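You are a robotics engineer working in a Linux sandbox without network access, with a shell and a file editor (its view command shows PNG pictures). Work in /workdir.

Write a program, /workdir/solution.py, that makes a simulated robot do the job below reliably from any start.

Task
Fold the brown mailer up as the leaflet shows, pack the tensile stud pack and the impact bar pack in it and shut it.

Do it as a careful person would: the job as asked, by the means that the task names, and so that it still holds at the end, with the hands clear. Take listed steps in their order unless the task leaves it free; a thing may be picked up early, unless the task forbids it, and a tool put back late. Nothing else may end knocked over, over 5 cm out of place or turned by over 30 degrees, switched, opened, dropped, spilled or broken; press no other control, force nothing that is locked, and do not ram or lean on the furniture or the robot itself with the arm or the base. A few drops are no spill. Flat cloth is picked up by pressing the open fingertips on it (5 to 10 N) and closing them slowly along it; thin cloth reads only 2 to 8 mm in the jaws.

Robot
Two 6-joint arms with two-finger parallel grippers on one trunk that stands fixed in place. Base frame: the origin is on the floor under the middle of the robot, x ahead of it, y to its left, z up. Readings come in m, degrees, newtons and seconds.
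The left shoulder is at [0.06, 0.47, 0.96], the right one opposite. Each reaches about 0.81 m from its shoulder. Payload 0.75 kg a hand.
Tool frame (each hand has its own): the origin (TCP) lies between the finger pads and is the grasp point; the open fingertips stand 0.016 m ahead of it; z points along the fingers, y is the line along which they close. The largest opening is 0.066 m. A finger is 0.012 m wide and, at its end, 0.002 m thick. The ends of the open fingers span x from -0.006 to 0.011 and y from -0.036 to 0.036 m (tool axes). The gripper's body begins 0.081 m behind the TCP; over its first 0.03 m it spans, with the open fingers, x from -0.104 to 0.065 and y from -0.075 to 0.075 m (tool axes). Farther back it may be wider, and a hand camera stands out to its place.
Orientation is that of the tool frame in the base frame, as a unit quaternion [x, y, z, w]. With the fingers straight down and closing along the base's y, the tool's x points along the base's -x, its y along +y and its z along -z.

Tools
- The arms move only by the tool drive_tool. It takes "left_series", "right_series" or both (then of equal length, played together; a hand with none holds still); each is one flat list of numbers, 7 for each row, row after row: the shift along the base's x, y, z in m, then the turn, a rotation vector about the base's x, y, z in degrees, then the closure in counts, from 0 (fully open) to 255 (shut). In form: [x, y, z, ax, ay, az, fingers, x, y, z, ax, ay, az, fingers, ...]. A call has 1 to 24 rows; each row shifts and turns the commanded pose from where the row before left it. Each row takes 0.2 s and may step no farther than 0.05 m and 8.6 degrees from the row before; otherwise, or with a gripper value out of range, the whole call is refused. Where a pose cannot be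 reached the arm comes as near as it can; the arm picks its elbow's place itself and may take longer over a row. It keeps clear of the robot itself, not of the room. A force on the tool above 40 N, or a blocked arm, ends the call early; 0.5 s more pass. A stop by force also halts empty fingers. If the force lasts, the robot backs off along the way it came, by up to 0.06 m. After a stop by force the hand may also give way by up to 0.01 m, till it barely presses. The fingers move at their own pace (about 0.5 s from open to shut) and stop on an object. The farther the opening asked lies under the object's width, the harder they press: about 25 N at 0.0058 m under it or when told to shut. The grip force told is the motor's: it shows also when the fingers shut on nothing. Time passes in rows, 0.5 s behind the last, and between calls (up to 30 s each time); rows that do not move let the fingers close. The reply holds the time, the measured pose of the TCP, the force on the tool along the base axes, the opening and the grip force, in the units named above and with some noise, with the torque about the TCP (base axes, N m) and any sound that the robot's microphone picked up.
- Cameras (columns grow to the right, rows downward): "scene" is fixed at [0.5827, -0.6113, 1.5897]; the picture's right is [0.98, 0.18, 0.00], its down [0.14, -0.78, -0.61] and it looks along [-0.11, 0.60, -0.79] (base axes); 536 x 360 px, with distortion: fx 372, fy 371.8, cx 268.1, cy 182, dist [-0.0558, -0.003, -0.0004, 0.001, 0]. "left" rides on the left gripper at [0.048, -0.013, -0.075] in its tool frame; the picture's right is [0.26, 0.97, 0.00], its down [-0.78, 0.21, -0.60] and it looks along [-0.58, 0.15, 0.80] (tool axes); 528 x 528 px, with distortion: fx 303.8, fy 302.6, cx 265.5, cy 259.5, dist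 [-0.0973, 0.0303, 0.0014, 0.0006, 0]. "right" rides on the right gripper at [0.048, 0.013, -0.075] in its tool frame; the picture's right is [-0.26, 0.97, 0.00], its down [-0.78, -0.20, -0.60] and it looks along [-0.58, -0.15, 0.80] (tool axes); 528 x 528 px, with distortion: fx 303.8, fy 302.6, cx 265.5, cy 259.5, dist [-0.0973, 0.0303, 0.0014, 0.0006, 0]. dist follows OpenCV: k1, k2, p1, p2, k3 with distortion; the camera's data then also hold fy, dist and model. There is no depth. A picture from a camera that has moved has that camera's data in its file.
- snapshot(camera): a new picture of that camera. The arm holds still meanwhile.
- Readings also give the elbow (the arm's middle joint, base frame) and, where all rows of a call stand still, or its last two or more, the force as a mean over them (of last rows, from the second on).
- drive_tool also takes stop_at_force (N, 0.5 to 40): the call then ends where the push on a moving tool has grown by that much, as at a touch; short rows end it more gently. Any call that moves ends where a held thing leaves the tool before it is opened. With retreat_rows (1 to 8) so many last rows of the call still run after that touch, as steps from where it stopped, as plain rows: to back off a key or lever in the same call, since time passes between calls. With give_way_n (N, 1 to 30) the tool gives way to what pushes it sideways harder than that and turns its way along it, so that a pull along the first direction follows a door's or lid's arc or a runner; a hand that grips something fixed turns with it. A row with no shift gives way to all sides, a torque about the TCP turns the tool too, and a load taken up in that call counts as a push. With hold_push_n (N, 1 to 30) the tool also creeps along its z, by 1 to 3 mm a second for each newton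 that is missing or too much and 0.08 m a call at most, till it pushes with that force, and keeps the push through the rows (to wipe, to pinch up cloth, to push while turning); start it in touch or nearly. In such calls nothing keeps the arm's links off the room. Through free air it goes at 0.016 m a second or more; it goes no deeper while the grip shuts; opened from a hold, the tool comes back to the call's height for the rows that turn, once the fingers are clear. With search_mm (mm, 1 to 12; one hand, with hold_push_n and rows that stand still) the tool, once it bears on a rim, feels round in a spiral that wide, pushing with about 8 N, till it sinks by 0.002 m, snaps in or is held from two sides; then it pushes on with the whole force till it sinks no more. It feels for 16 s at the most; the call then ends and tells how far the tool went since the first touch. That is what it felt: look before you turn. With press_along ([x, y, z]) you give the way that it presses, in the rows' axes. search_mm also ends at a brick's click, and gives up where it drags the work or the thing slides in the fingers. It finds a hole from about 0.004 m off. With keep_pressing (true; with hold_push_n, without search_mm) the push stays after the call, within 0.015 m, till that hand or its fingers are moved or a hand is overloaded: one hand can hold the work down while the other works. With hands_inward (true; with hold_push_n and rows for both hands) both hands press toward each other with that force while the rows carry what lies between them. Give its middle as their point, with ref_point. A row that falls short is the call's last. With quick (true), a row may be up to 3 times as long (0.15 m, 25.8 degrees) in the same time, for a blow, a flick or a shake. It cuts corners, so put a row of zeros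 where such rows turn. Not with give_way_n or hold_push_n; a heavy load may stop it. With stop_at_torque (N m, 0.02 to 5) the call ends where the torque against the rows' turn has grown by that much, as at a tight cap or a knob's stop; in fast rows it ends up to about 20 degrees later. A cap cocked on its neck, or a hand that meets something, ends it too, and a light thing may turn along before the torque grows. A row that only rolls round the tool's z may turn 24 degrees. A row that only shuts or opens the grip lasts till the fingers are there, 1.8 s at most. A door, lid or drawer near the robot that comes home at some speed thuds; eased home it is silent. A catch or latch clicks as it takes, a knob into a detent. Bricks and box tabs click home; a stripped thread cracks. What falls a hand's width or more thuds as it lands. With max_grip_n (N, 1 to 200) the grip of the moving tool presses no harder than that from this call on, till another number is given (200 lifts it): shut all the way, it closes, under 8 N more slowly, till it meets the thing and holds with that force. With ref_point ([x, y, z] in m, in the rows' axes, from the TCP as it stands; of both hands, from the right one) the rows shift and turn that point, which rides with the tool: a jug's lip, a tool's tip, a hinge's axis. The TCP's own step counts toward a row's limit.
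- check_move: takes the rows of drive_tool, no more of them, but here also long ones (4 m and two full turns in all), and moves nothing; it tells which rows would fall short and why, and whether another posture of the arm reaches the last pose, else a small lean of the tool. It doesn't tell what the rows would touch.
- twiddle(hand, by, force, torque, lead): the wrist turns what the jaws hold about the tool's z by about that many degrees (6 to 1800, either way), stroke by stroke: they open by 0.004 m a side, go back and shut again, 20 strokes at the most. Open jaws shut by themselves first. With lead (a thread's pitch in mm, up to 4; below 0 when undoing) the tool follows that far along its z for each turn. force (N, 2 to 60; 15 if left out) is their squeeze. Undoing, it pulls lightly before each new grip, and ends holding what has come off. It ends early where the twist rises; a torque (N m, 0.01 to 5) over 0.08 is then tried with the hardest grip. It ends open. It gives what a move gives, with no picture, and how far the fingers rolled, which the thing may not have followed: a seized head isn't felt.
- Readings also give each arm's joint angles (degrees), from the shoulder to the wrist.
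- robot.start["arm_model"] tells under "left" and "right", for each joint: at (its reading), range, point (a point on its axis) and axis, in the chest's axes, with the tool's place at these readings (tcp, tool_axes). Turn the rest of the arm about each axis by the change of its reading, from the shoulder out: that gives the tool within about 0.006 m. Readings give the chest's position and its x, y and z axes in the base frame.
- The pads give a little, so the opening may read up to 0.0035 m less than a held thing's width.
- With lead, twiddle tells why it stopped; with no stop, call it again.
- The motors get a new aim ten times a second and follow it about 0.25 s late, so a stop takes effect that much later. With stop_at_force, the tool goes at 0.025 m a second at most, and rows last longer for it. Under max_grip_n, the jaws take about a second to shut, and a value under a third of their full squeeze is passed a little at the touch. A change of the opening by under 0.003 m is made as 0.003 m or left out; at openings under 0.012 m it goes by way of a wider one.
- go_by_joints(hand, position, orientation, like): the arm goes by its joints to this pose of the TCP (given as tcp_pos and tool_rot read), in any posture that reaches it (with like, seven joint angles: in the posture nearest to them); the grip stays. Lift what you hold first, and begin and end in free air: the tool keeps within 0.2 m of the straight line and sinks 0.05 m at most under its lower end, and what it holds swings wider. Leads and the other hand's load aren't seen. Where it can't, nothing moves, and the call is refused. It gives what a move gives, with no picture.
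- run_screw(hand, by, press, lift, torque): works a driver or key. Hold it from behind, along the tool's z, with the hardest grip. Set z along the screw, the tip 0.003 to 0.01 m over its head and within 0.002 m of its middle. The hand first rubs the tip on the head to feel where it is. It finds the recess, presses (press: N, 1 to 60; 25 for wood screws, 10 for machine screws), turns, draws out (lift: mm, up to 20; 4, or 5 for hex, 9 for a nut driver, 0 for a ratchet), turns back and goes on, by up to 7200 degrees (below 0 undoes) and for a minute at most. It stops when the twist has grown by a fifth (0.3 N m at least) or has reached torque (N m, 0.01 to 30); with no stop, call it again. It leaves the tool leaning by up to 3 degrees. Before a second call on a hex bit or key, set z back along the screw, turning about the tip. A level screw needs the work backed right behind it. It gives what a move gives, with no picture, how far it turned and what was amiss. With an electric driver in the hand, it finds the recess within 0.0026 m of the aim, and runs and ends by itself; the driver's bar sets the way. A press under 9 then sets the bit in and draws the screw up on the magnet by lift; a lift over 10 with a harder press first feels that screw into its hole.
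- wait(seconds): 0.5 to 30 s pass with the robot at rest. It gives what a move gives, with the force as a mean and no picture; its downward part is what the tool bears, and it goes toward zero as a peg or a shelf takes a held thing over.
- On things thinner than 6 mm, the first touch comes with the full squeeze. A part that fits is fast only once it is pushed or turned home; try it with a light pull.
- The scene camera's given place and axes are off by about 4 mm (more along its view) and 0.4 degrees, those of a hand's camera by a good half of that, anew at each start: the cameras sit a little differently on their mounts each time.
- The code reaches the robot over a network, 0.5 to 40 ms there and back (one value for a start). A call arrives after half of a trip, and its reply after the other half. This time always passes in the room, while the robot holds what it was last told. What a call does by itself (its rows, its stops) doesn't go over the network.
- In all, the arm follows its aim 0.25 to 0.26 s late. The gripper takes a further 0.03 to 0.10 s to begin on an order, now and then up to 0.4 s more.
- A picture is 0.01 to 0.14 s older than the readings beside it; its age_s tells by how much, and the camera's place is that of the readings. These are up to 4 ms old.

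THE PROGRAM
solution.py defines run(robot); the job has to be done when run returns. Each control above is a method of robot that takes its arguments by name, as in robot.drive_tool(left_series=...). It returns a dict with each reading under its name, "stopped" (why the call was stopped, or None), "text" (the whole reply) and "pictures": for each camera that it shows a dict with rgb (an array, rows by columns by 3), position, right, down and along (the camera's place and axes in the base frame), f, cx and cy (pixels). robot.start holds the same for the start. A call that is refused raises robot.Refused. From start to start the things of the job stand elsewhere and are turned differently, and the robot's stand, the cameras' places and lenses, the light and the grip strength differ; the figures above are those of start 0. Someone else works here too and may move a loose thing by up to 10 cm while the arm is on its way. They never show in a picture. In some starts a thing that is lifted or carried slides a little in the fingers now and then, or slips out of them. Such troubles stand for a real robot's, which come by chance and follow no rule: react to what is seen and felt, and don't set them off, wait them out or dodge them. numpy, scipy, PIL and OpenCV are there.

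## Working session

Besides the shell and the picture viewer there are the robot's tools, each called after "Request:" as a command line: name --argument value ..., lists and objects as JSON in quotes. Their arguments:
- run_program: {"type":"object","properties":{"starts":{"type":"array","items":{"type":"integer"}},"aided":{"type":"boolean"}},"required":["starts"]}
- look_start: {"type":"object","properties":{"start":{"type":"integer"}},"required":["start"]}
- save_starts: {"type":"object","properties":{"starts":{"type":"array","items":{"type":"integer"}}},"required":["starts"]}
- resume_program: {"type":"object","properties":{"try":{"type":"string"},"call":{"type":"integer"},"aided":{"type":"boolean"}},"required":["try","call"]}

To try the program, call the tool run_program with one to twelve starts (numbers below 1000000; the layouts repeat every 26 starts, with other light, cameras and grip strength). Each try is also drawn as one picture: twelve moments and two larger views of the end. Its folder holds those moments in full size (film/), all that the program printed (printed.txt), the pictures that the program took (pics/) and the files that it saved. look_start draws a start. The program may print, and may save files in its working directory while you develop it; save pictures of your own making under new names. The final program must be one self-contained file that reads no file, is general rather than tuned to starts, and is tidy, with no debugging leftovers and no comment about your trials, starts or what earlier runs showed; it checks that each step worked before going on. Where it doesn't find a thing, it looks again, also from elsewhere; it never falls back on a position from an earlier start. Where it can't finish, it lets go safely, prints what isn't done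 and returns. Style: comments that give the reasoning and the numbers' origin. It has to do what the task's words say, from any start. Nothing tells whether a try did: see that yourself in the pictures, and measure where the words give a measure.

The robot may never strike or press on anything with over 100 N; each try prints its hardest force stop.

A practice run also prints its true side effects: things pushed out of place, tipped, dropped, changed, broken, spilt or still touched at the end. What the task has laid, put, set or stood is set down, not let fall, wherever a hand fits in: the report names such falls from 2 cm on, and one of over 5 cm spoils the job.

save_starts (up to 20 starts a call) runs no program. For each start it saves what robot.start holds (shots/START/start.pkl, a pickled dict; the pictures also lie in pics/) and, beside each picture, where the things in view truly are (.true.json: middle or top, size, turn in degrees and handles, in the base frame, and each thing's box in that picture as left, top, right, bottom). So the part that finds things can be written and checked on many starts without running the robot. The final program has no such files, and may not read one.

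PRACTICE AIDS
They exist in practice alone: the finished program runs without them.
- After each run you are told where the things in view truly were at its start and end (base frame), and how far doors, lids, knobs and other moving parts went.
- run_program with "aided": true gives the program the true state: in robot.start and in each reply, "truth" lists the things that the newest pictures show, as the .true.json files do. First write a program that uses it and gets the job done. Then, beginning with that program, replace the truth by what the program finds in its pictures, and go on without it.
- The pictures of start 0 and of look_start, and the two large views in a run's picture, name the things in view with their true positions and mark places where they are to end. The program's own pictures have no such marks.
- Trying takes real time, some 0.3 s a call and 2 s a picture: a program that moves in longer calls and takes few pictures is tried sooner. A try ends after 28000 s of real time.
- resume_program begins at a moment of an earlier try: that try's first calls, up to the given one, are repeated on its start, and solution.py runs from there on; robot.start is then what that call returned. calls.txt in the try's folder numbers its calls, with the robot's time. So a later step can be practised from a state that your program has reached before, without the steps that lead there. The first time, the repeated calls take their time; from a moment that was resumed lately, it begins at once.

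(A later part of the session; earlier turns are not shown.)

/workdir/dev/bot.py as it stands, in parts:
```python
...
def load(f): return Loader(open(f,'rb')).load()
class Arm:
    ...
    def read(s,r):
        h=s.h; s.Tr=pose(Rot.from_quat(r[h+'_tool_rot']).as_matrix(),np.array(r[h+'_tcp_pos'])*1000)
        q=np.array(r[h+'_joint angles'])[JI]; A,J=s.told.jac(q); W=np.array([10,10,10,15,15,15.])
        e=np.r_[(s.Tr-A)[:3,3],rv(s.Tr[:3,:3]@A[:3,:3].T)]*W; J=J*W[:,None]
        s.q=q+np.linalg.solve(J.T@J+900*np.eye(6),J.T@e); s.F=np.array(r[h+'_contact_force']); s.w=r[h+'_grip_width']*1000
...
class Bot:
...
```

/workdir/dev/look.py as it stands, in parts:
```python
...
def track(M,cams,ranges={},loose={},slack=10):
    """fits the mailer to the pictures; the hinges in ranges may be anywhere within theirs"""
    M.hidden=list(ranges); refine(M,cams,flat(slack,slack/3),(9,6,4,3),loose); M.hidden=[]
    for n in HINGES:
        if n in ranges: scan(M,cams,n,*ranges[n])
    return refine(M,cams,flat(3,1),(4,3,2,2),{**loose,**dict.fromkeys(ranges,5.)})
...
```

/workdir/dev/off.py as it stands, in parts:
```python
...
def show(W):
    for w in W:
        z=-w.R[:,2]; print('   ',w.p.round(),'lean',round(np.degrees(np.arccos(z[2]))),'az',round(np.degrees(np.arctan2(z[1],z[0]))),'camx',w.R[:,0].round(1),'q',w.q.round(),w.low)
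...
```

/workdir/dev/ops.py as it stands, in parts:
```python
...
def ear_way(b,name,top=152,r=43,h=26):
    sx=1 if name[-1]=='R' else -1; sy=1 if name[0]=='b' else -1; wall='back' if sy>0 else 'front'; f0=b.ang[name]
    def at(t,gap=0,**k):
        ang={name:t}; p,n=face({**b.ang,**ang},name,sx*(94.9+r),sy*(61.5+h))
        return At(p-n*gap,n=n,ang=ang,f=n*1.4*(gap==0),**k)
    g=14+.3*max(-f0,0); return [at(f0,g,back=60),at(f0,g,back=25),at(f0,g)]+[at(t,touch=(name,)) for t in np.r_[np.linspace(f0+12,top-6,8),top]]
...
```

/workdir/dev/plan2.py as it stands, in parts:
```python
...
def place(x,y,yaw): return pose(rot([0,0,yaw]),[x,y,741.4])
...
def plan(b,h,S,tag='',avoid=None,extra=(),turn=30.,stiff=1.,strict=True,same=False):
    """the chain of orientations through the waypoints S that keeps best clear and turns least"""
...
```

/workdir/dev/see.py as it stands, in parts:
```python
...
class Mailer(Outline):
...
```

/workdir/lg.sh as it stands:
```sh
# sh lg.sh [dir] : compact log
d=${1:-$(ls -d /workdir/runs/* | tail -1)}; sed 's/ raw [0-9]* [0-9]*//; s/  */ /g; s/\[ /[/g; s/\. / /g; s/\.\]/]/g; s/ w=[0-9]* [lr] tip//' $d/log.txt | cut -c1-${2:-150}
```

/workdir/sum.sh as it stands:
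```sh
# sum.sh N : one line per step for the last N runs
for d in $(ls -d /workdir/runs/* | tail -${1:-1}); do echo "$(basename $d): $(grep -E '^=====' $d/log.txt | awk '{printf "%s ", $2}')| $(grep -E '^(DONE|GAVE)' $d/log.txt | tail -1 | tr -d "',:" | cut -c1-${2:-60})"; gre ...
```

```bash
cd /workdir; for s in 29 33 42 45 39 26 31 38; do echo "--- $s"; sh lg.sh runs/092_start$s 250 | awk '/===== loosen 0/,/===== back 0/' | grep -E 'front pry|hold|landed|again|push|eased| pry |STOP|RESC' | sed 's/ err [^P]*P / P /; s/ fearR.*//' | cut -c1-100 | head -${N:-22}; done
```

```text
--- 29
front pry 2 75 [75 40 3] mat y -229.0 29
189 hold [75.3 39.5 2 ] P [1.2 0.9 -13.4] box [4 0 -0] -47.0 0
195 landed [76.6 -128.8 -5.9] P [0.1 -1 -1.2] box [4 0 -0] -47.0 0 front=0.0
198 again [75.9 -121.2 -2 ] P [-0 -0.4 -1.5] box [4 0 1] -47.0 0 front=-0.0
199 push [76 -120.5 -2 ] P [-1.2 13.1 -3.4] box [4 0 1] -47.0 0 front=-0.0
200 eased [76.1 -120.7 -1.8] P [0.1 10.1 4 ] box [4 0 1] -47.0 0 front=0.2
201 pry [75.9 -118.5 18 ] P [1.2 8.9 8.1] box [4 0 3] -47.0 2 front=13.5
RESCUE [] True
211 landed [76.1 -131.4 -6.4] P [1.1 -2.6 1.6] box [0 0 -0] -47.0 0 front=0.1
214 again [75 -122.6 -2.1] P [-0.1 0.5 -2.1] box [0 0 -0] -47.0 0 front=0.1
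215 push [75.7 -120.5 -1.9] P [0.2 9.8 0.5] box [0 0 -0] -47.0 0 front=0.0
216 eased [75.8 -120.5 -1.8] P [-0 10.4 3.5] box [0 0 1] -47.0 0 front=0.2
217 pry [76.3 -118.3 18.8] P [1.5 7.9 8.3] box [0 0 3] -47.0 2 front=13.7
RESCUE [] True
226 landed [77 -131.6 -7.7] P [-0.5 0.5 -2.8] box [0 0 -0] -47.0 0 front=0.1
229 again [74.1 -120.9 -2 ] P [-0.7 1.7 -5.8] box [0 0 1] -47.0 0 front=-0.0
230 push [74.2 -120.4 -2.2] P [-0.8 12.6 -4.9] box [0 0 1] -47.0 0 front=-0.0
231 eased [74.2 -120.3 -2.2] P [0.1 10.1 3.3] box [0 0 1] -47.0 0 front=0.0
232 pry [74.3 -118.3 19.1] P [0.4 10.6 4.8] box [0 0 3] -47.0 2 front=13.9
RESCUE [] True
RESCUE [] True
front pry 2 75 [75 40 3] mat y -229.0 29
--- 33
front pry 6 -40 [-40 40 3] mat y -222.0 29
127 hold [-39.5 39.7 2.5] P [-0.2 0.3 -18.9] box [0 0 -0] -23.0 0
133 landed [-39.1 -130.9 -1.6] P [-0.4 1.2 -4.5] box [0 0 -0] -23.0 0 front=-0.0
134 push [-38.4 -121.5 -1.6] P [-0.5 10.5 -3.8] box [0 0 -0] -23.0 0 front=-0.0
135 eased [-38.4 -121.6 -1.3] P [-0.1 7.4 0.1] box [0 0 -0] -23.0 0 front=0.3
136 pry [-38.3 -119.4 18.6] P [0.5 5.8 2.6] box [0 0 2] -23.0 2 front=14.0
RESCUE [] True
145 landed [-38.9 -127.7 -1.4] P [0.4 -1.9 -0.3] box [0 0 -0] -23.0 0 front=0.1
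146 push [-39.4 -121.1 -1.7] P [-0.2 10.5 -3.2] box [0 0 -0] -23.0 0 front=0.0
147 eased [-39.2 -121.3 -1.4] P [0.2 5.5 2.7] box [0 0 -0] -23.0 0 front=0.2
148 pry [-39.2 -119.2 17.6] P [0.4 5.2 1.8] box [0 0 2] -23.0 2 front=13.9
RESCUE [] True
157 landed [-40.8 -131.5 -1.6] P [0.1 1.7 -3.9] box [0 0 -0] -23.0 0 front=0.1
158 push [-39.9 -121.9 -1.5] P [-0.2 12.1 -4 ] box [0 0 -0] -23.0 0 front=0.0
159 eased [-39.9 -121.6 -1.3] P [0 7.2 0.5] box [0 0 -0] -23.0 0 front=0.2
160 pry [-39.8 -119.4 19.1] P [0 8.5 -0 ] box [0 0 2] -23.0 2 front=14.8
RESCUE [] True
RESCUE [] True
front pry 6 -40 [-40 40 3] mat y -221.0 29
RESCUE [] True
front pry 6 -40 [-40 40 3] mat y -221.0 29
RESCUE [] True
--- 42
front pry 3 40 [40 40 3] mat y -221.0 29
173 hold [40.8 40.3 2.8] P [0.4 0.1 -17.1] box [-1 -1 -0] -34.0 0
177 landed [40.9 -130.2 -0.9] P [-0.6 2.2 -4.5] box [-1 -1 -0] -34.0 0 front=-0.0
178 push [41.5 -120.5 -0.7] P [-0.7 11.4 -5 ] box [-1 -1 1] -34.0 0 front=-0.0
179 eased [41.6 -120.7 -0.6] P [1 5.8 4.1] box [-1 -1 -0] -34.0 0 front=0.0
180 pry [42.1 -118.3 18.9] P [1.7 4.3 6.1] box [-1 -1 2] -34.0 2 front=14.6
189 landed [40.9 -131.5 -0.8] P [-1.2 3.5 -7.1] box [-1 -1 -0] -34.0 0 front=0.2
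190 push [41.7 -120.7 -0.8] P [-1 12.1 -5.4] box [-1 -1 -0] -34.0 0 front=0.1
191 eased [41.7 -120.9 -0.6] P [0.6 7.4 2.8] box [-1 -1 -0] -34.0 0 front=0.3
192 pry [42 -118.7 18.5] P [0.2 10.4 1.3] box [-1 -1 2] -34.0 1 front=14.9
201 landed [40.5 -129.9 -0.8] P [-0.8 2.9 -5.5] box [-1 -2 -0] -34.0 0 front=0.0
202 push [41.5 -121.2 -0.7] P [-1.4 14 -6.7] box [-1 -2 -0] -34.0 0 front=-0.0
203 eased [41.8 -121.3 -0.8] P [-0.3 10.6 -0.1] box [-1 -2 -0] -34.0 0 front=0.1
204 pry [41.8 -119.1 18.3] P [0.1 10.8 0.7] box [-1 -2 2] -34.0 1 front=14.9
front pry 3 40 [40 40 3] mat y -221.0 29
227 hold [40.5 39.6 2.8] P [-0.3 0.8 -13.3] box [-1 -1 -0] -34.0 0
232 landed [40.7 -131.4 -0.7] P [0 -0.2 -2.7] box [-1 -1 -0] -34.0 0 front=0.1
233 push [41.8 -120.6 -0.6] P [-0.4 9.4 -3.4] box [-1 -1 -0] -34.0 0 front=-0.0
234 eased [41.9 -120.7 -0.5] P [0.9 5.9 3.7] box [-1 -1 -0] -34.0 0 front=-0.0
235 pry [42.3 -117.8 19.8] P [0.8 7.3 2.3] box [-0 -1 2] -34.0 1 front=16.4
246 landed [40.5 -131.6 -1 ] P [-0.8 2.7 -6 ] box [-1 -1 -0] -34.0 0 front=0.6
247 push [41.2 -120.8 -0.7] P [-0.8 12 -5.3] box [-1 -1 -0] -34.0 0 front=0.6
--- 45
front pry 1 75 [75 40 3] mat y -220.0 29
119 hold [72.7 39.3 3 ] P [1 0.5 -15.2] box [-1 -2 -1] -43.0 0
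125 landed [75.6 -130.7 -1.3] P [-0.5 2 -6.9] box [-1 -2 -1] -43.0 0 front=-0.0
126 push [76.3 -120.7 -1.4] P [0.1 8.6 0.1] box [-1 -2 -1] -43.0 0 front=-0.0
127 eased [76.1 -121.1 -0.7] P [0.5 8.3 3.7] box [-1 -2 -0] -43.0 0 front=0.8
128 pry [76.1 -118.4 21.1] P [0.8 8.2 7.1] box [-0 -2 2] -43.0 2 front=14.4
142 landed [75.1 -132.6 -1.4] P [-0.1 2.3 -6.1] box [-1 -3 -1] -43.0 0 front=0.2
143 push [74.3 -121 -1.5] P [0.2 11.1 -2.9] box [-1 -3 -1] -43.0 0 front=0.0
144 eased [74.3 -121.2 -1.5] P [0.5 8 4.6] box [-1 -3 -0] -43.0 0 front=0.1
145 pry [74.2 -118.6 20.2] P [1 7.7 8.7] box [-1 -2 2] -43.0 2 front=14.9
158 landed [75 -129.8 -1.5] P [-0.5 2.2 -7.5] box [-1 -3 -1] -43.0 0 front=0.1
159 push [74.2 -121.3 -1.5] P [-0.2 12.5 -4.8] box [-0 -3 -1] -43.0 0 front=0.0
160 eased [74.1 -121.3 -1.5] P [-0.2 11 0.5] box [-0 -3 -0] -43.0 0 front=0.1
161 pry [73.9 -119.4 17.4] P [0.6 9.8 8 ] box [-1 -2 1] -43.0 1 front=15.6
front pry 1 75 [75 40 3] mat y -219.0 29
190 hold [77.1 40.6 3.2] P [1.2 0.1 -15.2] box [-1 -2 -1] -43.0 0
197 landed [74.6 -130.8 -1.3] P [-0.2 1.4 -5.9] box [-1 -2 -1] -43.0 0 front=0.0
198 push [73.8 -120.4 -1.3] P [0.4 10.6 -2.9] box [-1 -2 -0] -43.0 0 front=-0.0
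199 eased [73.6 -120.6 -1.3] P [0.2 10 1.9] box [-1 -2 -0] -43.0 0 front=0.1
200 pry [73.5 -118 20.5] P [0.6 9.4 6.3] box [-1 -2 2] -43.0 2 front=14.8
214 landed [75.2 -130 -1.5] P [-0.6 2.1 -7.4] box [-1 -3 -1] -43.0 0 front=0.4
215 push [74.2 -121.4 -1.4] P [-0.1 12.2 -4.6] box [-1 -3 -1] -43.0 0 front=0.3
--- 39
front pry 10 75 [75 40 3] mat y -245.0 29
175 hold [74.6 40.4 3.1] P [-1.7 0.3 -15.5] box [-0 -4 -0] -51.0 0
178 landed [75.7 -130.4 -5.6] P [0.6 -0.9 -0.5] box [-0 -4 -0] -51.0 0 front=0.0
181 again [75.3 -123.1 -4.9] P [1.3 -1.7 1.4] box [-0 -4 -0] -51.0 0 front=0.0
182 push [75.9 -120.2 -5.4] P [1.1 8.2 1.4] box [-0 -4 1] -51.0 0 front=-0.0
183 eased [75.9 -120.3 -5.5] P [2.4 6.1 5.3] box [-0 -4 1] -52.0 0 front=-0.0
184 pry [75.9 -116.8 17.9] P [2.1 7 2.7] box [-0 -4 2] -52.0 1 front=19.3
STOP 185 stopped in row 3 (left hand): the force on the tool passed its limit at 40 N (the readings 
FAILED line 1135, in <lambda> line 584, in loosen_front line 555, in until line 583, in pry line 538
front pry 9 75 [75 40 3] mat y -244.0 29
204 hold [74.7 39.9 3.6] P [-2.3 0.4 -16.9] box [-0 -3 -0] -51.0 0
209 landed [77.3 -130.6 -5.4] P [-0 -0 -0.3] box [-0 -3 -0] -51.0 0 front=4.3
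212 again [76.6 -122 -5 ] P [0.3 -1 -0.2] box [-0 -3 -0] -51.0 0 front=4.3
213 push [76.4 -118.6 -7.1] P [0.6 8.6 1 ] box [-1 -3 -0] -51.0 0 front=2.2
214 eased [75.1 -117.8 -6.3] P [1 8.6 1.6] box [-1 -1 -0] -52.0 0 front=3.3
215 pry [74.9 -111.7 18.2] P [1.4 8.2 1.2] box [-1 -1 1] -52.0 0 front=28.1
--- 26
RESCUE [] True
RESCUE [] True
RESCUE [] True
front pry 2 75 [55 40 3] mat y -287.0 51
197 hold [54.9 40.4 4 ] P [-0.4 0 -17 ] box [-0 0 -0] -66.0 0
203 landed [75.4 -129.7 -4.8] P [0.1 -0.1 -1.8] box [-0 0 -0] -66.0 0 front=0.0
206 again [74.9 -123.5 -4.5] P [-0.3 1 -2 ] box [-0 0 -0] -66.0 0 front=-0.0
207 push [74.9 -122.4 -5.7] P [0.3 10.9 1.5] box [-0 0 1] -66.0 0 front=-0.1
208 eased [74.9 -122.4 -5.7] P [0.9 8.9 7.2] box [-0 0 1] -66.0 0 front=0.0
209 pry [75 -102.9 38.9] P [1 6.3 5.2] box [-0 0 -0] -66.0 0 front=49.2
--- 31
front pry 3 75 [75 40 3] mat y -221.0 29
205 hold [74.3 40.1 3.5] P [-2.4 0.4 -16.9] box [3 2 -0] -44.0 0
211 landed [75.9 -130.8 -0.8] P [-1.3 2.6 -6 ] box [3 2 -0] -44.0 0 front=0.0
212 push [77.1 -120.7 -0.7] P [-1.5 12.9 -4.9] box [3 2 -0] -44.0 0 front=-0.0
213 eased [77.1 -120.6 -0.5] P [0.1 10.2 1.8] box [3 2 1] -44.0 0 front=0.1
214 pry [77.6 -117.5 20.8] P [0.6 10.2 3.1] box [3 2 2] -44.0 1 front=17.0
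223 landed [76.5 -130.1 -0.8] P [-0.9 1.7 -4.2] box [3 1 -0] -44.0 0 front=1.4
224 push [77.8 -121.2 -0.8] P [-2.5 15.1 -5.8] box [3 1 -0] -44.0 0 front=1.3
225 eased [77.7 -121.1 -0.5] P [0.9 8.7 4.9] box [3 1 -0] -44.0 0 front=1.5
226 pry [77.8 -116 22.8] P [1.5 7.8 4.6] box [3 1 1] -44.0 0 front=24.5
237 landed [76.5 -130.9 -0.8] P [-1.3 2.6 -6 ] box [3 1 -0] -44.0 0 front=7.1
238 push [80 -120 -0.7] P [-1.4 11 -1.7] box [3 1 -0] -44.0 0 front=6.8
239 eased [80.1 -120.2 -0.2] P [0.5 9.3 3.6] box [3 1 -0] -44.0 0 front=7.2
240 pry [80.8 -112.9 25.2] P [1.7 6.9 6.6] box [3 1 1] -43.0 0 front=31.1
--- 38
front pry 1 75 [75 40 3] mat y -227.0 29
130 hold [76 39.9 3.5] P [-1.5 0.9 -13.9] box [-1 1 -1] -38.0 0
135 landed [75.9 -130.5 -1.7] P [-0.4 1.1 -5.8] box [-1 1 -1] -38.0 0 front=-0.0
136 push [75.9 -120.4 -0.7] P [-0.7 12.4 -6.1] box [-1 2 -0] -38.0 0 front=-0.0
137 eased [75.7 -120.7 -0.1] P [0.2 8.9 2.7] box [-1 2 -0] -38.0 0 front=0.5
138 pry [75.7 -115.7 23.1] P [0.3 9.5 3.6] box [-1 2 -0] -38.0 0 front=23.4
150 landed [75.3 -129.3 -1.5] P [-0.4 1.6 -7 ] box [-1 1 -1] -38.0 0 front=5.9
151 push [75.1 -119.9 -1.5] P [-0 10.5 -3.2] box [-1 1 -1] -38.0 0 front=5.7
152 eased [74.9 -119.7 0.9] P [0.1 9.5 0.2] box [-1 1 -1] -38.0 0 front=7.6
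153 pry [74.6 -112.6 24.1] P [0.9 5.4 6.5] box [-1 1 -0] -38.0 0 front=31.0
```

```bash
cd /workdir; for s in 29 39 45 33; do echo "--- $s"; grep -B7 -E '^STOP [0-9]' runs/092_start$s/log.txt | sed 's/  */ /g; s/\[ /[/g; s/ fearR.*//; s/(the readings.*//' | cut -c1-150 | head -24; done; for s in 26 29 31 33 38 39 42 45; do echo $s $(grep -oE 'raw [0-9]+ [0-9]+' runs/092_start$s/log.txt | awk '{print ($2>$3?$2:$3)}' | sort -n | tail -12 | tr '\n' ' '); done
```

```text
--- 29
MARK loosen call 248 t 395
===== loosen 1
front pry 2 75 [75. 40. 3.] mat y -229.0 29
252 glance 0.95 385 406 [-3.6 -0.1] 0.6
255 hold w=0 l tip [75.1 39.6 2. ] err [0.1 -0.4 -0.8] P [-1.7 0.5 -13.1] raw 19 5 box [0. 0. -0.] -47.0 0
259 landed w=66 r tip [75.8 -128.5 -4.1] err [0.8 0.9 -1.7] P [-0.5 0.6 -5.1] raw 18 5 box [0. 0. -0.] -47.0 0 front=0.1
 ODD 260 ['stopped in row 5 (right hand): the force on the tool passed its limit at 40 N 
STOP 260 stopped in row 5 (right hand): the force on the tool passed its limit at 40 N 
--
MARK loosen call 272 t 430
===== loosen 2
front pry 2 75 [75. 40. 3.] mat y -229.0 29
279 glance 0.94 419 445 [-4.5 -0.2] 0.3
283 hold w=0 l tip [74.3 41.3 2. ] err [-0.7 1.3 -0.8] P [-1.7 -0.2 -15.5] raw 19 8 box [0. 0. -0.] -47.0 0
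289 landed w=66 r tip [75.1 -128.7 -4.6] err [0.1 0.7 -2.2] P [0.7 -1.7 -1. ] raw 18 6 box [0. 0. -0.] -47.0 0 front=0.1
 ODD 290 ['stopped in row 5 (right hand): the force on the tool passed its limit at 40 N 
STOP 290 stopped in row 5 (right hand): the force on the tool passed its limit at 40 N 
--
310 hold w=0 l tip [74.6 39.4 2.1] err [-0.4 -0.6 -0.8] P [-1. 0.8 -11.9] raw 19 7 box [0. 0. -0.] -47.0 0
314 landed w=66 r tip [75.6 -129.9 -5.8] err [0.6 -0.5 -3.4] P [0.2 -0.6 -1.7] raw 19 8 box [0. 0. -0.] -47.0 0 front=0.1
317 again w=66 r tip [74.3 -122.1 -2.1] err [-0.7 -0.2 0.3] P [-1. 2.5 -7.2] raw 19 17 box [0. 0. -0.] -47.0 0 front=0.1
318 push w=66 r tip [74.7 -120.5 -2.2] err [-0.3 -1.6 -0.1] P [-0.3 11.2 -3.2] raw 21 32 box [0. 0. -0.] -47.0 0 front=0.0
319 eased w=66 r tip [74.6 -120.7 -2.1] err [-0. -0.1 -0.7] P [0.3 9.7 3.9] raw 20 8 box [0. 0. 1.] -47.0 0 front=0.1
320 pry w=66 r tip [74.8 -118.1 19.1] err [0.1 -4.8 -7.2] P [1. 9.3 6.4] raw 21 33 box [0. 0. 3.] -47.0 2 front=14.7
--- 39
175 hold w=0 l tip [74.6 40.4 3.1] err [-0.4 0.4 0.3] P [-1.7 0.3 -15.5] raw 20 4 box [-0. -4. -0.] -51.0 0
178 landed w=66 r tip [75.7 -130.4 -5.6] err [0.7 -1. -3.2] P [0.6 -0.9 -0.5] raw 19 6 box [-0. -4. -0.] -51.0 0 front=0.0
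181 again w=66 r tip [75.3 -123.1 -4.9] err [0.3 -1.2 -2.5] P [1.3 -1.7 1.4] raw 19 5 box [-0. -4. -0.] -51.0 0 front=0.0
182 push w=66 r tip [75.9 -120.2 -5.4] err [0.9 -1.3 -0.5] P [1.1 8.2 1.4] raw 21 27 box [-0. -4. 1.] -51.0 0 front=-0.0
183 eased w=66 r tip [75.9 -120.3 -5.5] err [-0. -0.1 -0.9] P [2.4 6.1 5.3] raw 22 9 box [-0. -4. 1.] -52.0 0 front=-0.0
184 pry w=66 r tip [75.9 -116.8 17.9] err [0.1 -3.9 -5.3] P [2.1 7. 2.7] raw 23 16 box [-0. -4. 2.] -52.0 1 front=19.3
 ODD 185 ['stopped in row 3 (left hand): the force on the tool passed its limit at 40 N 
STOP 185 stopped in row 3 (left hand): the force on the tool passed its limit at 40 N 
--- 45
280 pry w=66 r tip [74.7 -118.4 20.3] err [-0.2 -4.3 -6.8] P [1.3 6.9 9.2] raw 21 15 box [0. -3. 1.] -43.0 2 front=17.6
287 look 0.91 332 err [0. 3.] -0.3 {'front': (3, -1)}
292 landed w=66 r tip [75.1 -128.7 -1.3] err [0.1 0.7 1.1] P [0.2 -1.1 -3.9] raw 17 9 box [-0. -3. -1.] -43.0 0 front=3.1
293 push w=66 r tip [75.9 -121.9 -1.4] err [0.9 -3. -0. ] P [0.7 7.4 2.2] raw 20 25 box [-0. -3. -1.] -43.0 0 front=2.7
294 eased w=66 r tip [75.6 -121.8 -0.8] err [-0.3 0.1 -0.2] P [1. 6.4 5.9] raw 19 7 box [-0. -3. -0.] -43.0 0 front=3.5
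295 pry w=66 r tip [76. -118.2 22.2] err [0.4 -3.8 -5. ] P [1.3 5.1 10.1] raw 22 12 box [-0. -3. 3.] -43.0 3 front=17.6
 ODD 296 ['stopped in row 3 (left hand): the force on the tool passed its limit at 40 N 
STOP 296 stopped in row 3 (left hand): the force on the tool passed its limit at 40 N 
--- 33
237 look 0.93 424 err [-4.1 0.3] -0.3 {'front': (0, -1)}
RESCUE [] True
243 landed w=66 r tip [-39. -129.2 -1.5] err [1. 0.2 0.9] P [-0.2 0.5 -3.2] raw 17 11 box [0. 0. -0.] -23.0 0 front=0.1
244 push w=66 r tip [-38.3 -121. -1.5] err [1.7 -2.1 0.1] P [-0.5 9.8 -3.2] raw 22 35 box [0. 0. -0.] -23.0 0 front=0.0
245 eased w=66 r tip [-38.2 -121.2 -1.1] err [0.1 -0.2 -0.4] P [0.1 6.6 1.6] raw 22 7 box [0. 0. 1.] -23.0 0 front=0.5
246 pry w=66 r tip [-38.1 -118.9 19.3] err [0.1 -5.1 -7.8] P [0.5 7.3 2.3] raw 23 17 box [1. 0. 2.] -23.0 2 front=15.0
 ODD 247 ['stopped in row 3 (left hand): the force on the tool passed its limit at 40 N 
STOP 247 stopped in row 3 (left hand): the force on the tool passed its limit at 40 N 
26 21 21 22 22 22 22 23 23 24 24 25 26
29 19 19 20 20 20 26 30 32 32 32 33 35
31 24 25 25 25 25 25 25 26 27 28 32 32
33 21 22 22 22 22 23 23 25 32 33 35 36
38 22 22 22 22 22 23 23 23 24 25 28 29
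39 21 22 22 22 22 22 22 22 23 24 25 27
42 27 27 28 28 29 29 31 32 32 34 34 35
45 25 25 25 25 25 26 27 28 30 30 32 32
```

```bash
cd /workdir; sh lg.sh runs/092_start31 200 | awk '/===== ready/,/===== loosen 0/' | grep -vE '^MARK|off aim' | cut -c1-170 | head -40; echo; sh lg.sh runs/092_start42 250 | awk '/===== earsR 0/,/===== earsL 0/' | grep -vE '^MARK|off aim|glance' | sed 's/ err [^P]*P / P /' | cut -c1-170 | head -50; sh lg.sh runs/092_start39 200 | awk '/===== earsL 0/,/===== earsL 1/' | cut -c1-150
```

```text
===== ready imp 0
 see imp 0 0.83 [521 -67 756] -97.0 0 err [-4.3 0.7 0.9] 0.3 in box [317 1 15] -50
 see ten 0 0.62 [616 -78 756] -97.0 0 err [-4.4 0.6 1 ] 0.3 in box [390 63 15] -50
move aside impact bar pack 1 {} [540 -220 746] 40
 held 1.00 72 66 [0.3 0 -2.1] [-0.6 0.3 -0.1] ('true', array([4 , -0.7, 1.1]), 0)
110 grip [315.4 -4.5 14.7] err [-0.4 -1.7 0.3] P [0.1 2.6 -1.9] box [2 2 -1] -47.0 0
 held 1.00 64 48 [-0.3 -0.6 -1.6] [-0.5 0.3 -0.2] ('true', array([3.3, -0 , 1.9]), 0)
114 over [442.7 -92.9 38.9] err [-0.3 -0.6 0 ] P [0.8 2.7 -2.6] box [2 2 -1] -47.0 0
 held 0.94 60 48 [0.2 0.1 -0.1] [-0 -0.2 -0.1] ('true', array([3.2, -0.2, 1.6]), 0)
117 down [442.5 -90.2 6.5] err [-0.4 2 2.5] P [1.2 3.4 -4.3] box [2 2 -1] -47.0 0
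 see imp 0 1.00 [545 -218 748] -140.0 0 err [-3.6 -0.3 -1.1] 0.3 in box [444 -84 7] 87
move in impact bar pack 7 {'reach': 18} [362 19 751] 5
DONE ready imp {'lid': 0, 'back': 0, 'front': 0}
===== ready ten 0
 see ten 0 0.53 [616 -78 756] -97.0 0 err [-3.9 0.2 1 ] 0.2 in box [390 63 15] -50
 see imp 0 1.00 [545 -218 748] -140.0 0 err [-3.6 -0.7 -1 ] 0.2 in box [444 -84 7] 87
move aside tensile stud pack 17 {'limit': 6, 'body': 11} [620 -260 746] 60
 held 0.41 42 66 [-0.3 -0.9 -0.2] [0.7 -0 0 ] ('true', array([4.2, 0.7, -0.8]), 0)
FAILED line 1137, in <lambda> line 1084, in fetch line 1064, in carry line 662, in need
144 look 0.93 667 err [-2.3 -2.1] 0.5 {}
===== ready ten 1
 see ten 0 0.71 [616 -78 756] -97.0 0 err [-3.4 0.1 1 ] 0.4 in box [390 63 15] -50
 see imp 0 1.00 [545 -218 748] -140.0 0 err [-3.5 -0.5 -1 ] 0.3 in box [444 -84 7] 87
move aside tensile stud pack 18 {'limit': 6, 'body': 11} [620 -260 746] 60
 held 0.43 44 66 [-0.7 -0.7 -0.2] [0.6 0.1 -0.2] ('true', array([4.1, 0.7, -0.8]), 0)
FAILED line 1137, in <lambda> line 1084, in fetch line 1064, in carry line 662, in need
168 look 0.91 657 err [-2.2 -2.2] 0.6 {}
GAVE UP ready ten {'lid': 0, 'back': 0, 'front': 0}
===== loosen 0

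===== earsR 0
position sides [(345, 155, -90), (345, 125, -94)]
move left 1 {} [345 155] -90
429 pinched [27.4 -65.3 35.6] P [-0.5 -0.3 1.6] box [0 -1 1] -66.0 0
430 moved [28.4 -65.9 37.1] P [-0.9 -0.4 1.7] box [1 -2 1] -90.0 0
438 look 0.90 828 err [-0.4 1.3] 0.3 {}
moved [0.6 -0.67] 0.333043728492537
position sides [(345, 135, -94), (345, 125, -94)]
move left 1 {} [345 135] -94
449 pinched [29.2 -66.1 38.9] P [-0.5 -0.2 0.5] box [0 -1 1] -90.0 0
450 moved [24.5 -65.5 38.5] P [0.7 -0.7 1.5] box [-4 -0 1] -94.0 0
458 look 0.90 838 err [-1 1.4] 0.6 {}
moved [-4.98 1.13] 0.6318891348711931
position sides [(345, 125, -94)]
move left 1 {} [345 125] -94
468 pinched [-27.5 -66.9 37 ] P [0.2 0.6 -0.8] box [1 -1 1] -94.0 0
469 moved [-29 -67.8 36.9] P [0.8 0.9 -0.2] box [-1 -2 1] -94.0 0
477 look 0.89 787 err [-0.1 1.1] 0.2 {'innerR': (0, 2)}
moved [-0.99 -0.98] 0.1813222592393121
plan bearR right 34 {'things': 9, 'finger': 3, 'body': 4, 'touch': 6}
plan fearR right 10 {'finger': 4}
plan hold left 3 {}
484 hold [-51.2 0.7 2 ] P [0.7 -0.1 -11.9] box [0 -1 -0] -94.0 0
plan bearR right 34 {'things': 9, 'finger': 3, 'body': 4, 'touch': 6}
489 bearR0 [71.2 27.6 35.1] P [-7.4 4.2 -4.8] box [0 -1 -0] -94.0 0 bearR=125.2 back=75.9
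490 bearR1 [60.4 37.1 29.7] P [1 0.5 0.3] box [0 -1 -0] -94.0 0 bearR=144.0 back=75.9
491 bearR2 [58.5 42.6 29.7] P [0.5 0.7 -0.1] box [0 -1 -0] -94.0 0 bearR=151.1 back=75.9
498 look 0.90 464 err [-0.8 1.7] 0.1 {'back': (76, 0), 'bearR': (93, -2)}
plan fearR right 10 {'finger': 4}
503 fearR0 [67.2 -36 31.4] P [-0 1.3 3.2] box [-4 9 -0] -87.0 0 fearR=-0.1 front=113.7
504 fearR1 [59.2 -36.9 33.7] P [-2.5 1.7 -1.7] box [-4 9 -0] -87.0 0 fearR=-0.1 front=112.2
505 fearR2 [56.6 -40.4 30.5] P [-4 2.5 -3.2] box [-4 9 -0] -87.0 0 fearR=-0.1 front=108.9
515 look 0.91 651 err [0.1 1.8] -0.1 {'front': (84, 0), 'fearR': (3, 0), 'innerR': (0, 2)}
===== earsR 1
position sides [(345, 125, -94)]
move left 1 {} [345 125] -94
525 pinched [26 -65.5 35.8] P [-0.3 -0.7 3.8] box [-0 -1 -0] -87.0 0
526 moved [27.3 -66.3 37.3] P [1.5 1.1 -0.9] box [1 -2 1] -94.0 1
534 look 0.91 798 err [0 1.2] 0.3 {'innerR': (0, 2)}
moved [1.18 -0.77] 0.25707190514955375
plan fearR right 11 {'finger': 4}
plan hold left 3 {}
544 hold [-50.6 0.1 1.9] P [0.5 0.4 -13.2] box [-0 -1 -0] -94.0 0
plan fearR right 11 {'finger': 4}
549 fearR0 [70.6 -36.4 30.1] P [2 0 4] box [-3 11 1] -87.0 0 fearR=6.3 front=112.2
550 fearR1 [62.8 -38.3 31.9] P [-1.5 0.9 0.2] box [-3 11 1] -87.0 0 fearR=6.0 front=110.7
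551 fearR2 [59.1 -40.7 31.9] P [-0.9 0.9 2.1] box [-3 11 1] -87.0 0 fearR=5.9 front=108.7
562 look 0.92 722 err [-0.3 1.6] -0.1 {'front': (84, -1), 'fearR': (3, 0), 'innerR': (0, 2)}
===== earsR 2
position sides [(345, 125, -94)]
===== earsL 0
plan bearL left 138 {'finger': -4}
plan fearL left 120 {'finger': -2, 'touch': 7}
plan hold right 138 {'hands': 5, 'finger': -1, 'body': 2}
FAILED line 1136, in <lambda> line 593, in fold_ears line 524, in hold line 502, in plan line 348, in plan
407 look 0.92 747 err [-2.3 2.4] 0.0 {'fearL': (-7, 0), 'bearL': (-12, 0)}
MARK earsL call 407 t 748
===== earsL 1
```

```bash
cd /workdir; cat dev/off.py; cat /tmp/l1.py; cat ed.py; tail -5 runs/092_start39/calls.txt | cut -c1-200
```

```text
# offline helper: b = Bot on a saved start without a robot
import sys,pickle,json,os,time,numpy as np
os.makedirs('/tmp/dry',exist_ok=True); os.chdir('/tmp/dry')
for f in('geo','bot','plan2','ops','see','look','packs','stage','job'): exec(open(f'/workdir/dev/{f}.py').read())
def log(*a): print(*a)
class Fake: pass
def bot(n=4):
    r=Fake(); r.start=pickle.load(open(f'/workdir/shots/{n}/start.pkl','rb')); b=Bot(r); b.ang={n:0. for n in HINGES}
    for h,a in b.A.items(): a.qd=Reach(a.ch)(PARK[h][None])[0][0]
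    return b
def show(W):
    for w in W:
        z=-w.R[:,2]; print('   ',w.p.round(),'lean',round(np.degrees(np.arccos(z[2]))),'az',round(np.degrees(np.arctan2(z[1],z[0]))),'camx',w.R[:,0].round(1),'q',w.q.round(),w.low)
def truth(n):
    T={t['name']:t for t in json.load(open(f'/workdir/shots/{n}/pics/000_scene.true.json'))['things']}; m=T['brown mailer']
    return place(m['centre'][0]*1000,m['centre'][1]*1000,m['yaw']),[np.array(T[k]['centre'])*1000 for k in('tensile stud pack','impact bar pack')],T
def cost(b,h,S,**k): plan(b,h,S,'',avoid=(),strict=False,**k); return round(b.last)
def world(b,n):
    B,packs,T=truth(n); b.B0=B; surroundings(b,pickle.load(open('/workdir/dev/mats.pkl','rb'))[n%26],pose(rot(EZ*T['tensile stud pack']['yaw']),[*np.mean(packs,0)[:2],752])); return B,packs,T
exec(open('/workdir/dev/off.py').read())
for n in range(26):
    b=bot(n); B,packs,T=world(b,n); M=inv(b.mat)
    print(n,B[:2,3].round(),round(yaw_of(B)),'mat',b.mat[:2,3].round(),round(yaw_of(b.mat)),'base in mat',ap(M,B[:3,3])[:2].round(),'front y',ap(M@B,[[30,-120,0],[80,-120,0]])[:,1].round(),'board in mat',ap(M,b.board[:3,3])[:2].round(),round(wrap(yaw_of(b.board)+45,180)),'board',b.board[:2,3].round())
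def sub(f,a,b,n=1):
    s=open('/workdir/dev/'+f).read(); assert s.count(a)>=1,(f,a); open('/workdir/dev/'+f,'w').write(s.replace(a,b) if n==0 else s.replace(a,b,n))
def put(f,name,text):
    """replaces the def or class that begins with name (indentation included) by text"""
    L=open('/workdir/dev/'+f).read().split('\n'); i=[k for k,l in enumerate(L) if l.startswith(name)]; assert len(i)==1,(f,name,i); i=i[0]; ind=len(name)-len(name.lstrip()); j=i+1
    while j<len(L) and L[j].strip() and len(L[j])-len(L[j].lstrip())>ind: j+=1
    open('/workdir/dev/'+f,'w').write('\n'.join(L[:i]+(text.strip('\n').split('\n') if text else [])+L[j:]))
433 785.4 s drive_tool
434 786.4 s wait
435 786.4 s snapshot
436 786.4 s snapshot
437 786.4 s snapshot
```

```bash
cd /workdir; cat > /tmp/v1.py <<'E'
exec(open('/workdir/dev/off.py').read())
import glob
for f in sorted(glob.glob('/workdir/runs/092*/look_*.pkl')):
    cams,B0,ang,ranges,loose,slack,B,true=load(f)
    if 'outerR' in ranges and 'topR' not in ranges:
        a=dict(ang); 
        for d in(0,6):
            M=Mailer(B0.copy(),{**ang,'front':true['front']+d,'back':true['back']-d}); r={**ranges,'front':(65,94,1),'back':(60,94,1)}
            sh=track(M,cams,r,loose); print(f[-26:],[c.name for c in cams],round(sh,2),[(n,true[n],round(M.ang[n]-true[n],1),round(M.spread[6+HINGES.index(n)],2)) for n in('front','back')])
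E
OMP_NUM_THREADS=1 python /tmp/v1.py
```

```text
s/092_start26/look_503.pkl ['right', 'scene'] 0.8 [('front', 79.7, np.float64(-0.2), np.float64(0.54)), ('back', 66.0, np.float64(-1.3), np.float64(1.0))]
s/092_start26/look_503.pkl ['right', 'scene'] 0.6 [('front', 79.7, np.float64(10.3), np.float64(1.32)), ('back', 66.0, np.float64(-3.0), np.float64(1.15))]
s/092_start31/look_528.pkl ['right', 'scene'] 0.89 [('front', 74.0, np.float64(-0.9), np.float64(0.63)), ('back', 66.9, np.float64(-1.4), np.float64(0.75))]
s/092_start31/look_528.pkl ['right', 'scene'] 0.91 [('front', 74.0, np.float64(-1.1), np.float64(0.61)), ('back', 66.9, np.float64(-1.5), np.float64(0.78))]
s/092_start38/look_437.pkl ['right', 'scene'] 0.91 [('front', 73.4, np.float64(-1.0), np.float64(0.84)), ('back', 65.8, np.float64(-1.2), np.float64(0.76))]
s/092_start38/look_437.pkl ['right', 'scene'] 0.88 [('front', 73.4, np.float64(-1.4), np.float64(0.94)), ('back', 65.8, np.float64(-1.5), np.float64(0.74))]
s/092_start42/look_742.pkl ['right', 'scene'] 0.94 [('front', 73.4, np.float64(-0.2), np.float64(0.76)), ('back', 71.4, np.float64(-0.0), np.float64(0.67))]
s/092_start42/look_742.pkl ['right', 'scene'] 0.94 [('front', 73.4, np.float64(-0.3), np.float64(0.77)), ('back', 71.4, np.float64(0.0), np.float64(0.67))]
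s/092_start45/look_697.pkl ['right', 'scene'] 0.86 [('front', 74.4, np.float64(-0.3), np.float64(0.48)), ('back', 70.0, np.float64(-2.3), np.float64(0.84))]
s/092_start45/look_697.pkl ['right', 'scene'] 0.86 [('front', 74.4, np.float64(-0.4), np.float64(0.47)), ('back', 70.0, np.float64(-2.3), np.float64(0.84))]
```

```bash
cd /workdir; sh lg.sh runs/092_start42 250 | awk '/===== earsR 2/,/===== earsL 0/' | grep -vE 'off aim|glance' | sed 's/ err [^P]*P / P /' | cut -c1-170 | head -50; cat > /tmp/e1.py <<'E'
exec(open('/workdir/dev/off.py').read())
def restored(run,call):
    b=Bot.__new__(Bot); vars(b).update(load(f'/workdir/runs/{run}/state_{call}.pkl')); return b
import sys
b=restored('092_start42',515); b.B0=place(345,125,-94); print({k:round(v) for k,v in b.ang.items() if abs(v)>1})
W=plan(b,'right',ear_way(b,'fearR'),'f',avoid=()); show(W)
E
OMP_NUM_THREADS=1 python /tmp/e1.py
```

```text
===== earsR 2
position sides [(345, 125, -94)]
move left 1 {} [345 125] -94
571 pinched [28.2 -65.8 37.3] P [-1.3 -0.7 1.6] box [0 -1 1] -86.0 0
572 moved [29.2 -63.3 37 ] P [0.1 -0.5 -0.2] box [-0 1 1] -94.0 0
580 look 0.90 787 err [0.1 1.3] 0.5 {'innerR': (0, 3)}
moved [0.05 2.33] 0.5010167324394674
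plan fearR right 11 {'finger': 4}
plan hold left 3 {}
590 hold [-49.7 0.7 2.1] P [-0.9 -1.2 -10.5] box [1 -1 -0] -94.0 0
plan fearR right 11 {'finger': 4}
595 fearR0 [67.9 -36.1 30.6] P [1.5 0.4 3.8] box [-2 12 1] -85.0 0 fearR=9.8 front=110.4
596 fearR1 [61.2 -38.9 31.7] P [0.4 0.9 3.5] box [-2 12 1] -85.0 0 fearR=9.5 front=107.7
597 fearR2 [57.5 -39 33.3] P [-1.3 1.4 2 ] box [-2 12 1] -85.0 0 fearR=9.3 front=107.4
608 look 0.92 725 err [0.1 1.3] 0.4 {'front': (84, 0), 'fearR': (5, 0), 'innerR': (0, 2)}
MARK earsR call 608 t 1100
===== earsR 3
position sides [(345, 125, -94)]
move left 1 {} [345 125] -94
619 pinched [29.8 -66.2 37 ] P [-0.9 -0.1 1.6] box [1 -1 1] -85.0 0
620 moved [29 -64.7 36.9] P [0.2 0 -0.7] box [-1 -0 1] -93.0 0
628 look 0.93 826 err [0.2 1.1] -0.2 {'innerR': (0, 2)}
moved [-0.78 1.08] 0.7506066253245354
plan fearR right 9 {'finger': 3}
plan hold left 0 {}
639 hold [-29.7 -0.2 2.1] P [-0 0.2 -12.2] box [1 -1 -0] -93.0 0
plan fearR right 9 {'finger': 3}
646 fearR0 [72.1 -31.5 32.3] P [0.3 -0.9 -0.4] box [1 -1 -0] -93.0 0 fearR=126.1 front=77.2
647 fearR1 [63.7 -39.2 30 ] P [0.2 -1.1 -0.3] box [1 -1 -0] -93.0 0 fearR=141.7 front=75.7
648 fearR2 [61.1 -41.2 30.3] P [-1.4 -0.8 -2.7] box [1 -1 -0] -93.0 0 fearR=146.2 front=75.5
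659 look 0.92 747 err [-0.6 0.7] -0.3 {'front': (75, 0), 'fearR': (89, -2), 'innerR': (0, 2)}
DONE earsR {'fearR': 89, 'lid': -26, 'back': 77, 'bearR': 92, 'front': 75}
MARK earsL call 659 t 1199
===== earsL 0
{'front': 84, 'back': 78, 'lid': -25, 'fearL': -7, 'bearL': -20, 'wingL': -2, 'fearR': 3, 'bearR': 92, 'innerR': 2, 'wingR': -1}
plan f right 11 {'finger': 4}
    [148. -83.  83.] lean 9 az 0 camx [-0.3  1.   0. ] q [  66.   30.   92.    4.   51. -127.] {}
    [143. -83.  48.] lean 9 az 0 camx [-0.3  1.   0. ] q [  66.   34.   91.    4.   46. -127.] {}
    [139. -83.  24.] lean 9 az 0 camx [-0.3  1.   0. ] q [  66.   38.   91.    4.   44. -128.] {'finger': 4}
    [138. -59.  26.] lean 18 az 30 camx [-0.3  1.  -0.1] q [  59.   38.   90.   22.   44. -147.] {}
    [134. -46.  28.] lean 27 az 20 camx [-0.3  1.  -0. ] q [  56.   37.   96.   38.   35. -164.] {}
    [126. -34.  29.] lean 27 az 20 camx [-0.3  1.  -0. ] q [  55.   39.   93.   36.   37. -163.] {}
    [114. -26.  30.] lean 27 az 20 camx [-0.3  1.  -0. ] q [  55.   41.   88.   34.   39. -161.] {}
    [ 99. -22.  31.] lean 27 az 20 camx [-0.3  1.  -0. ] q [  55.   43.   84.   33.   41. -158.] {}
    [ 84. -23.  31.] lean 27 az 20 camx [-0.3  1.  -0. ] q [  56.   45.   80.   31.   42. -156.] {}
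    [ 73. -28.  30.] lean 27 az 20 camx [-0.3  1.  -0. ] q [  57.   46.   77.   30.   43. -153.] {}
    [ 62. -36.  29.] lean 27 az 20 camx [-0.3  1.  -0. ] q [  59.   47.   75.   29.   43. -151.] {}
    [ 60. -39.  29.] lean 27 az 20 camx [-0.3  1.  -0. ] q [  59.   48.   75.   29.   43. -151.] {}
```

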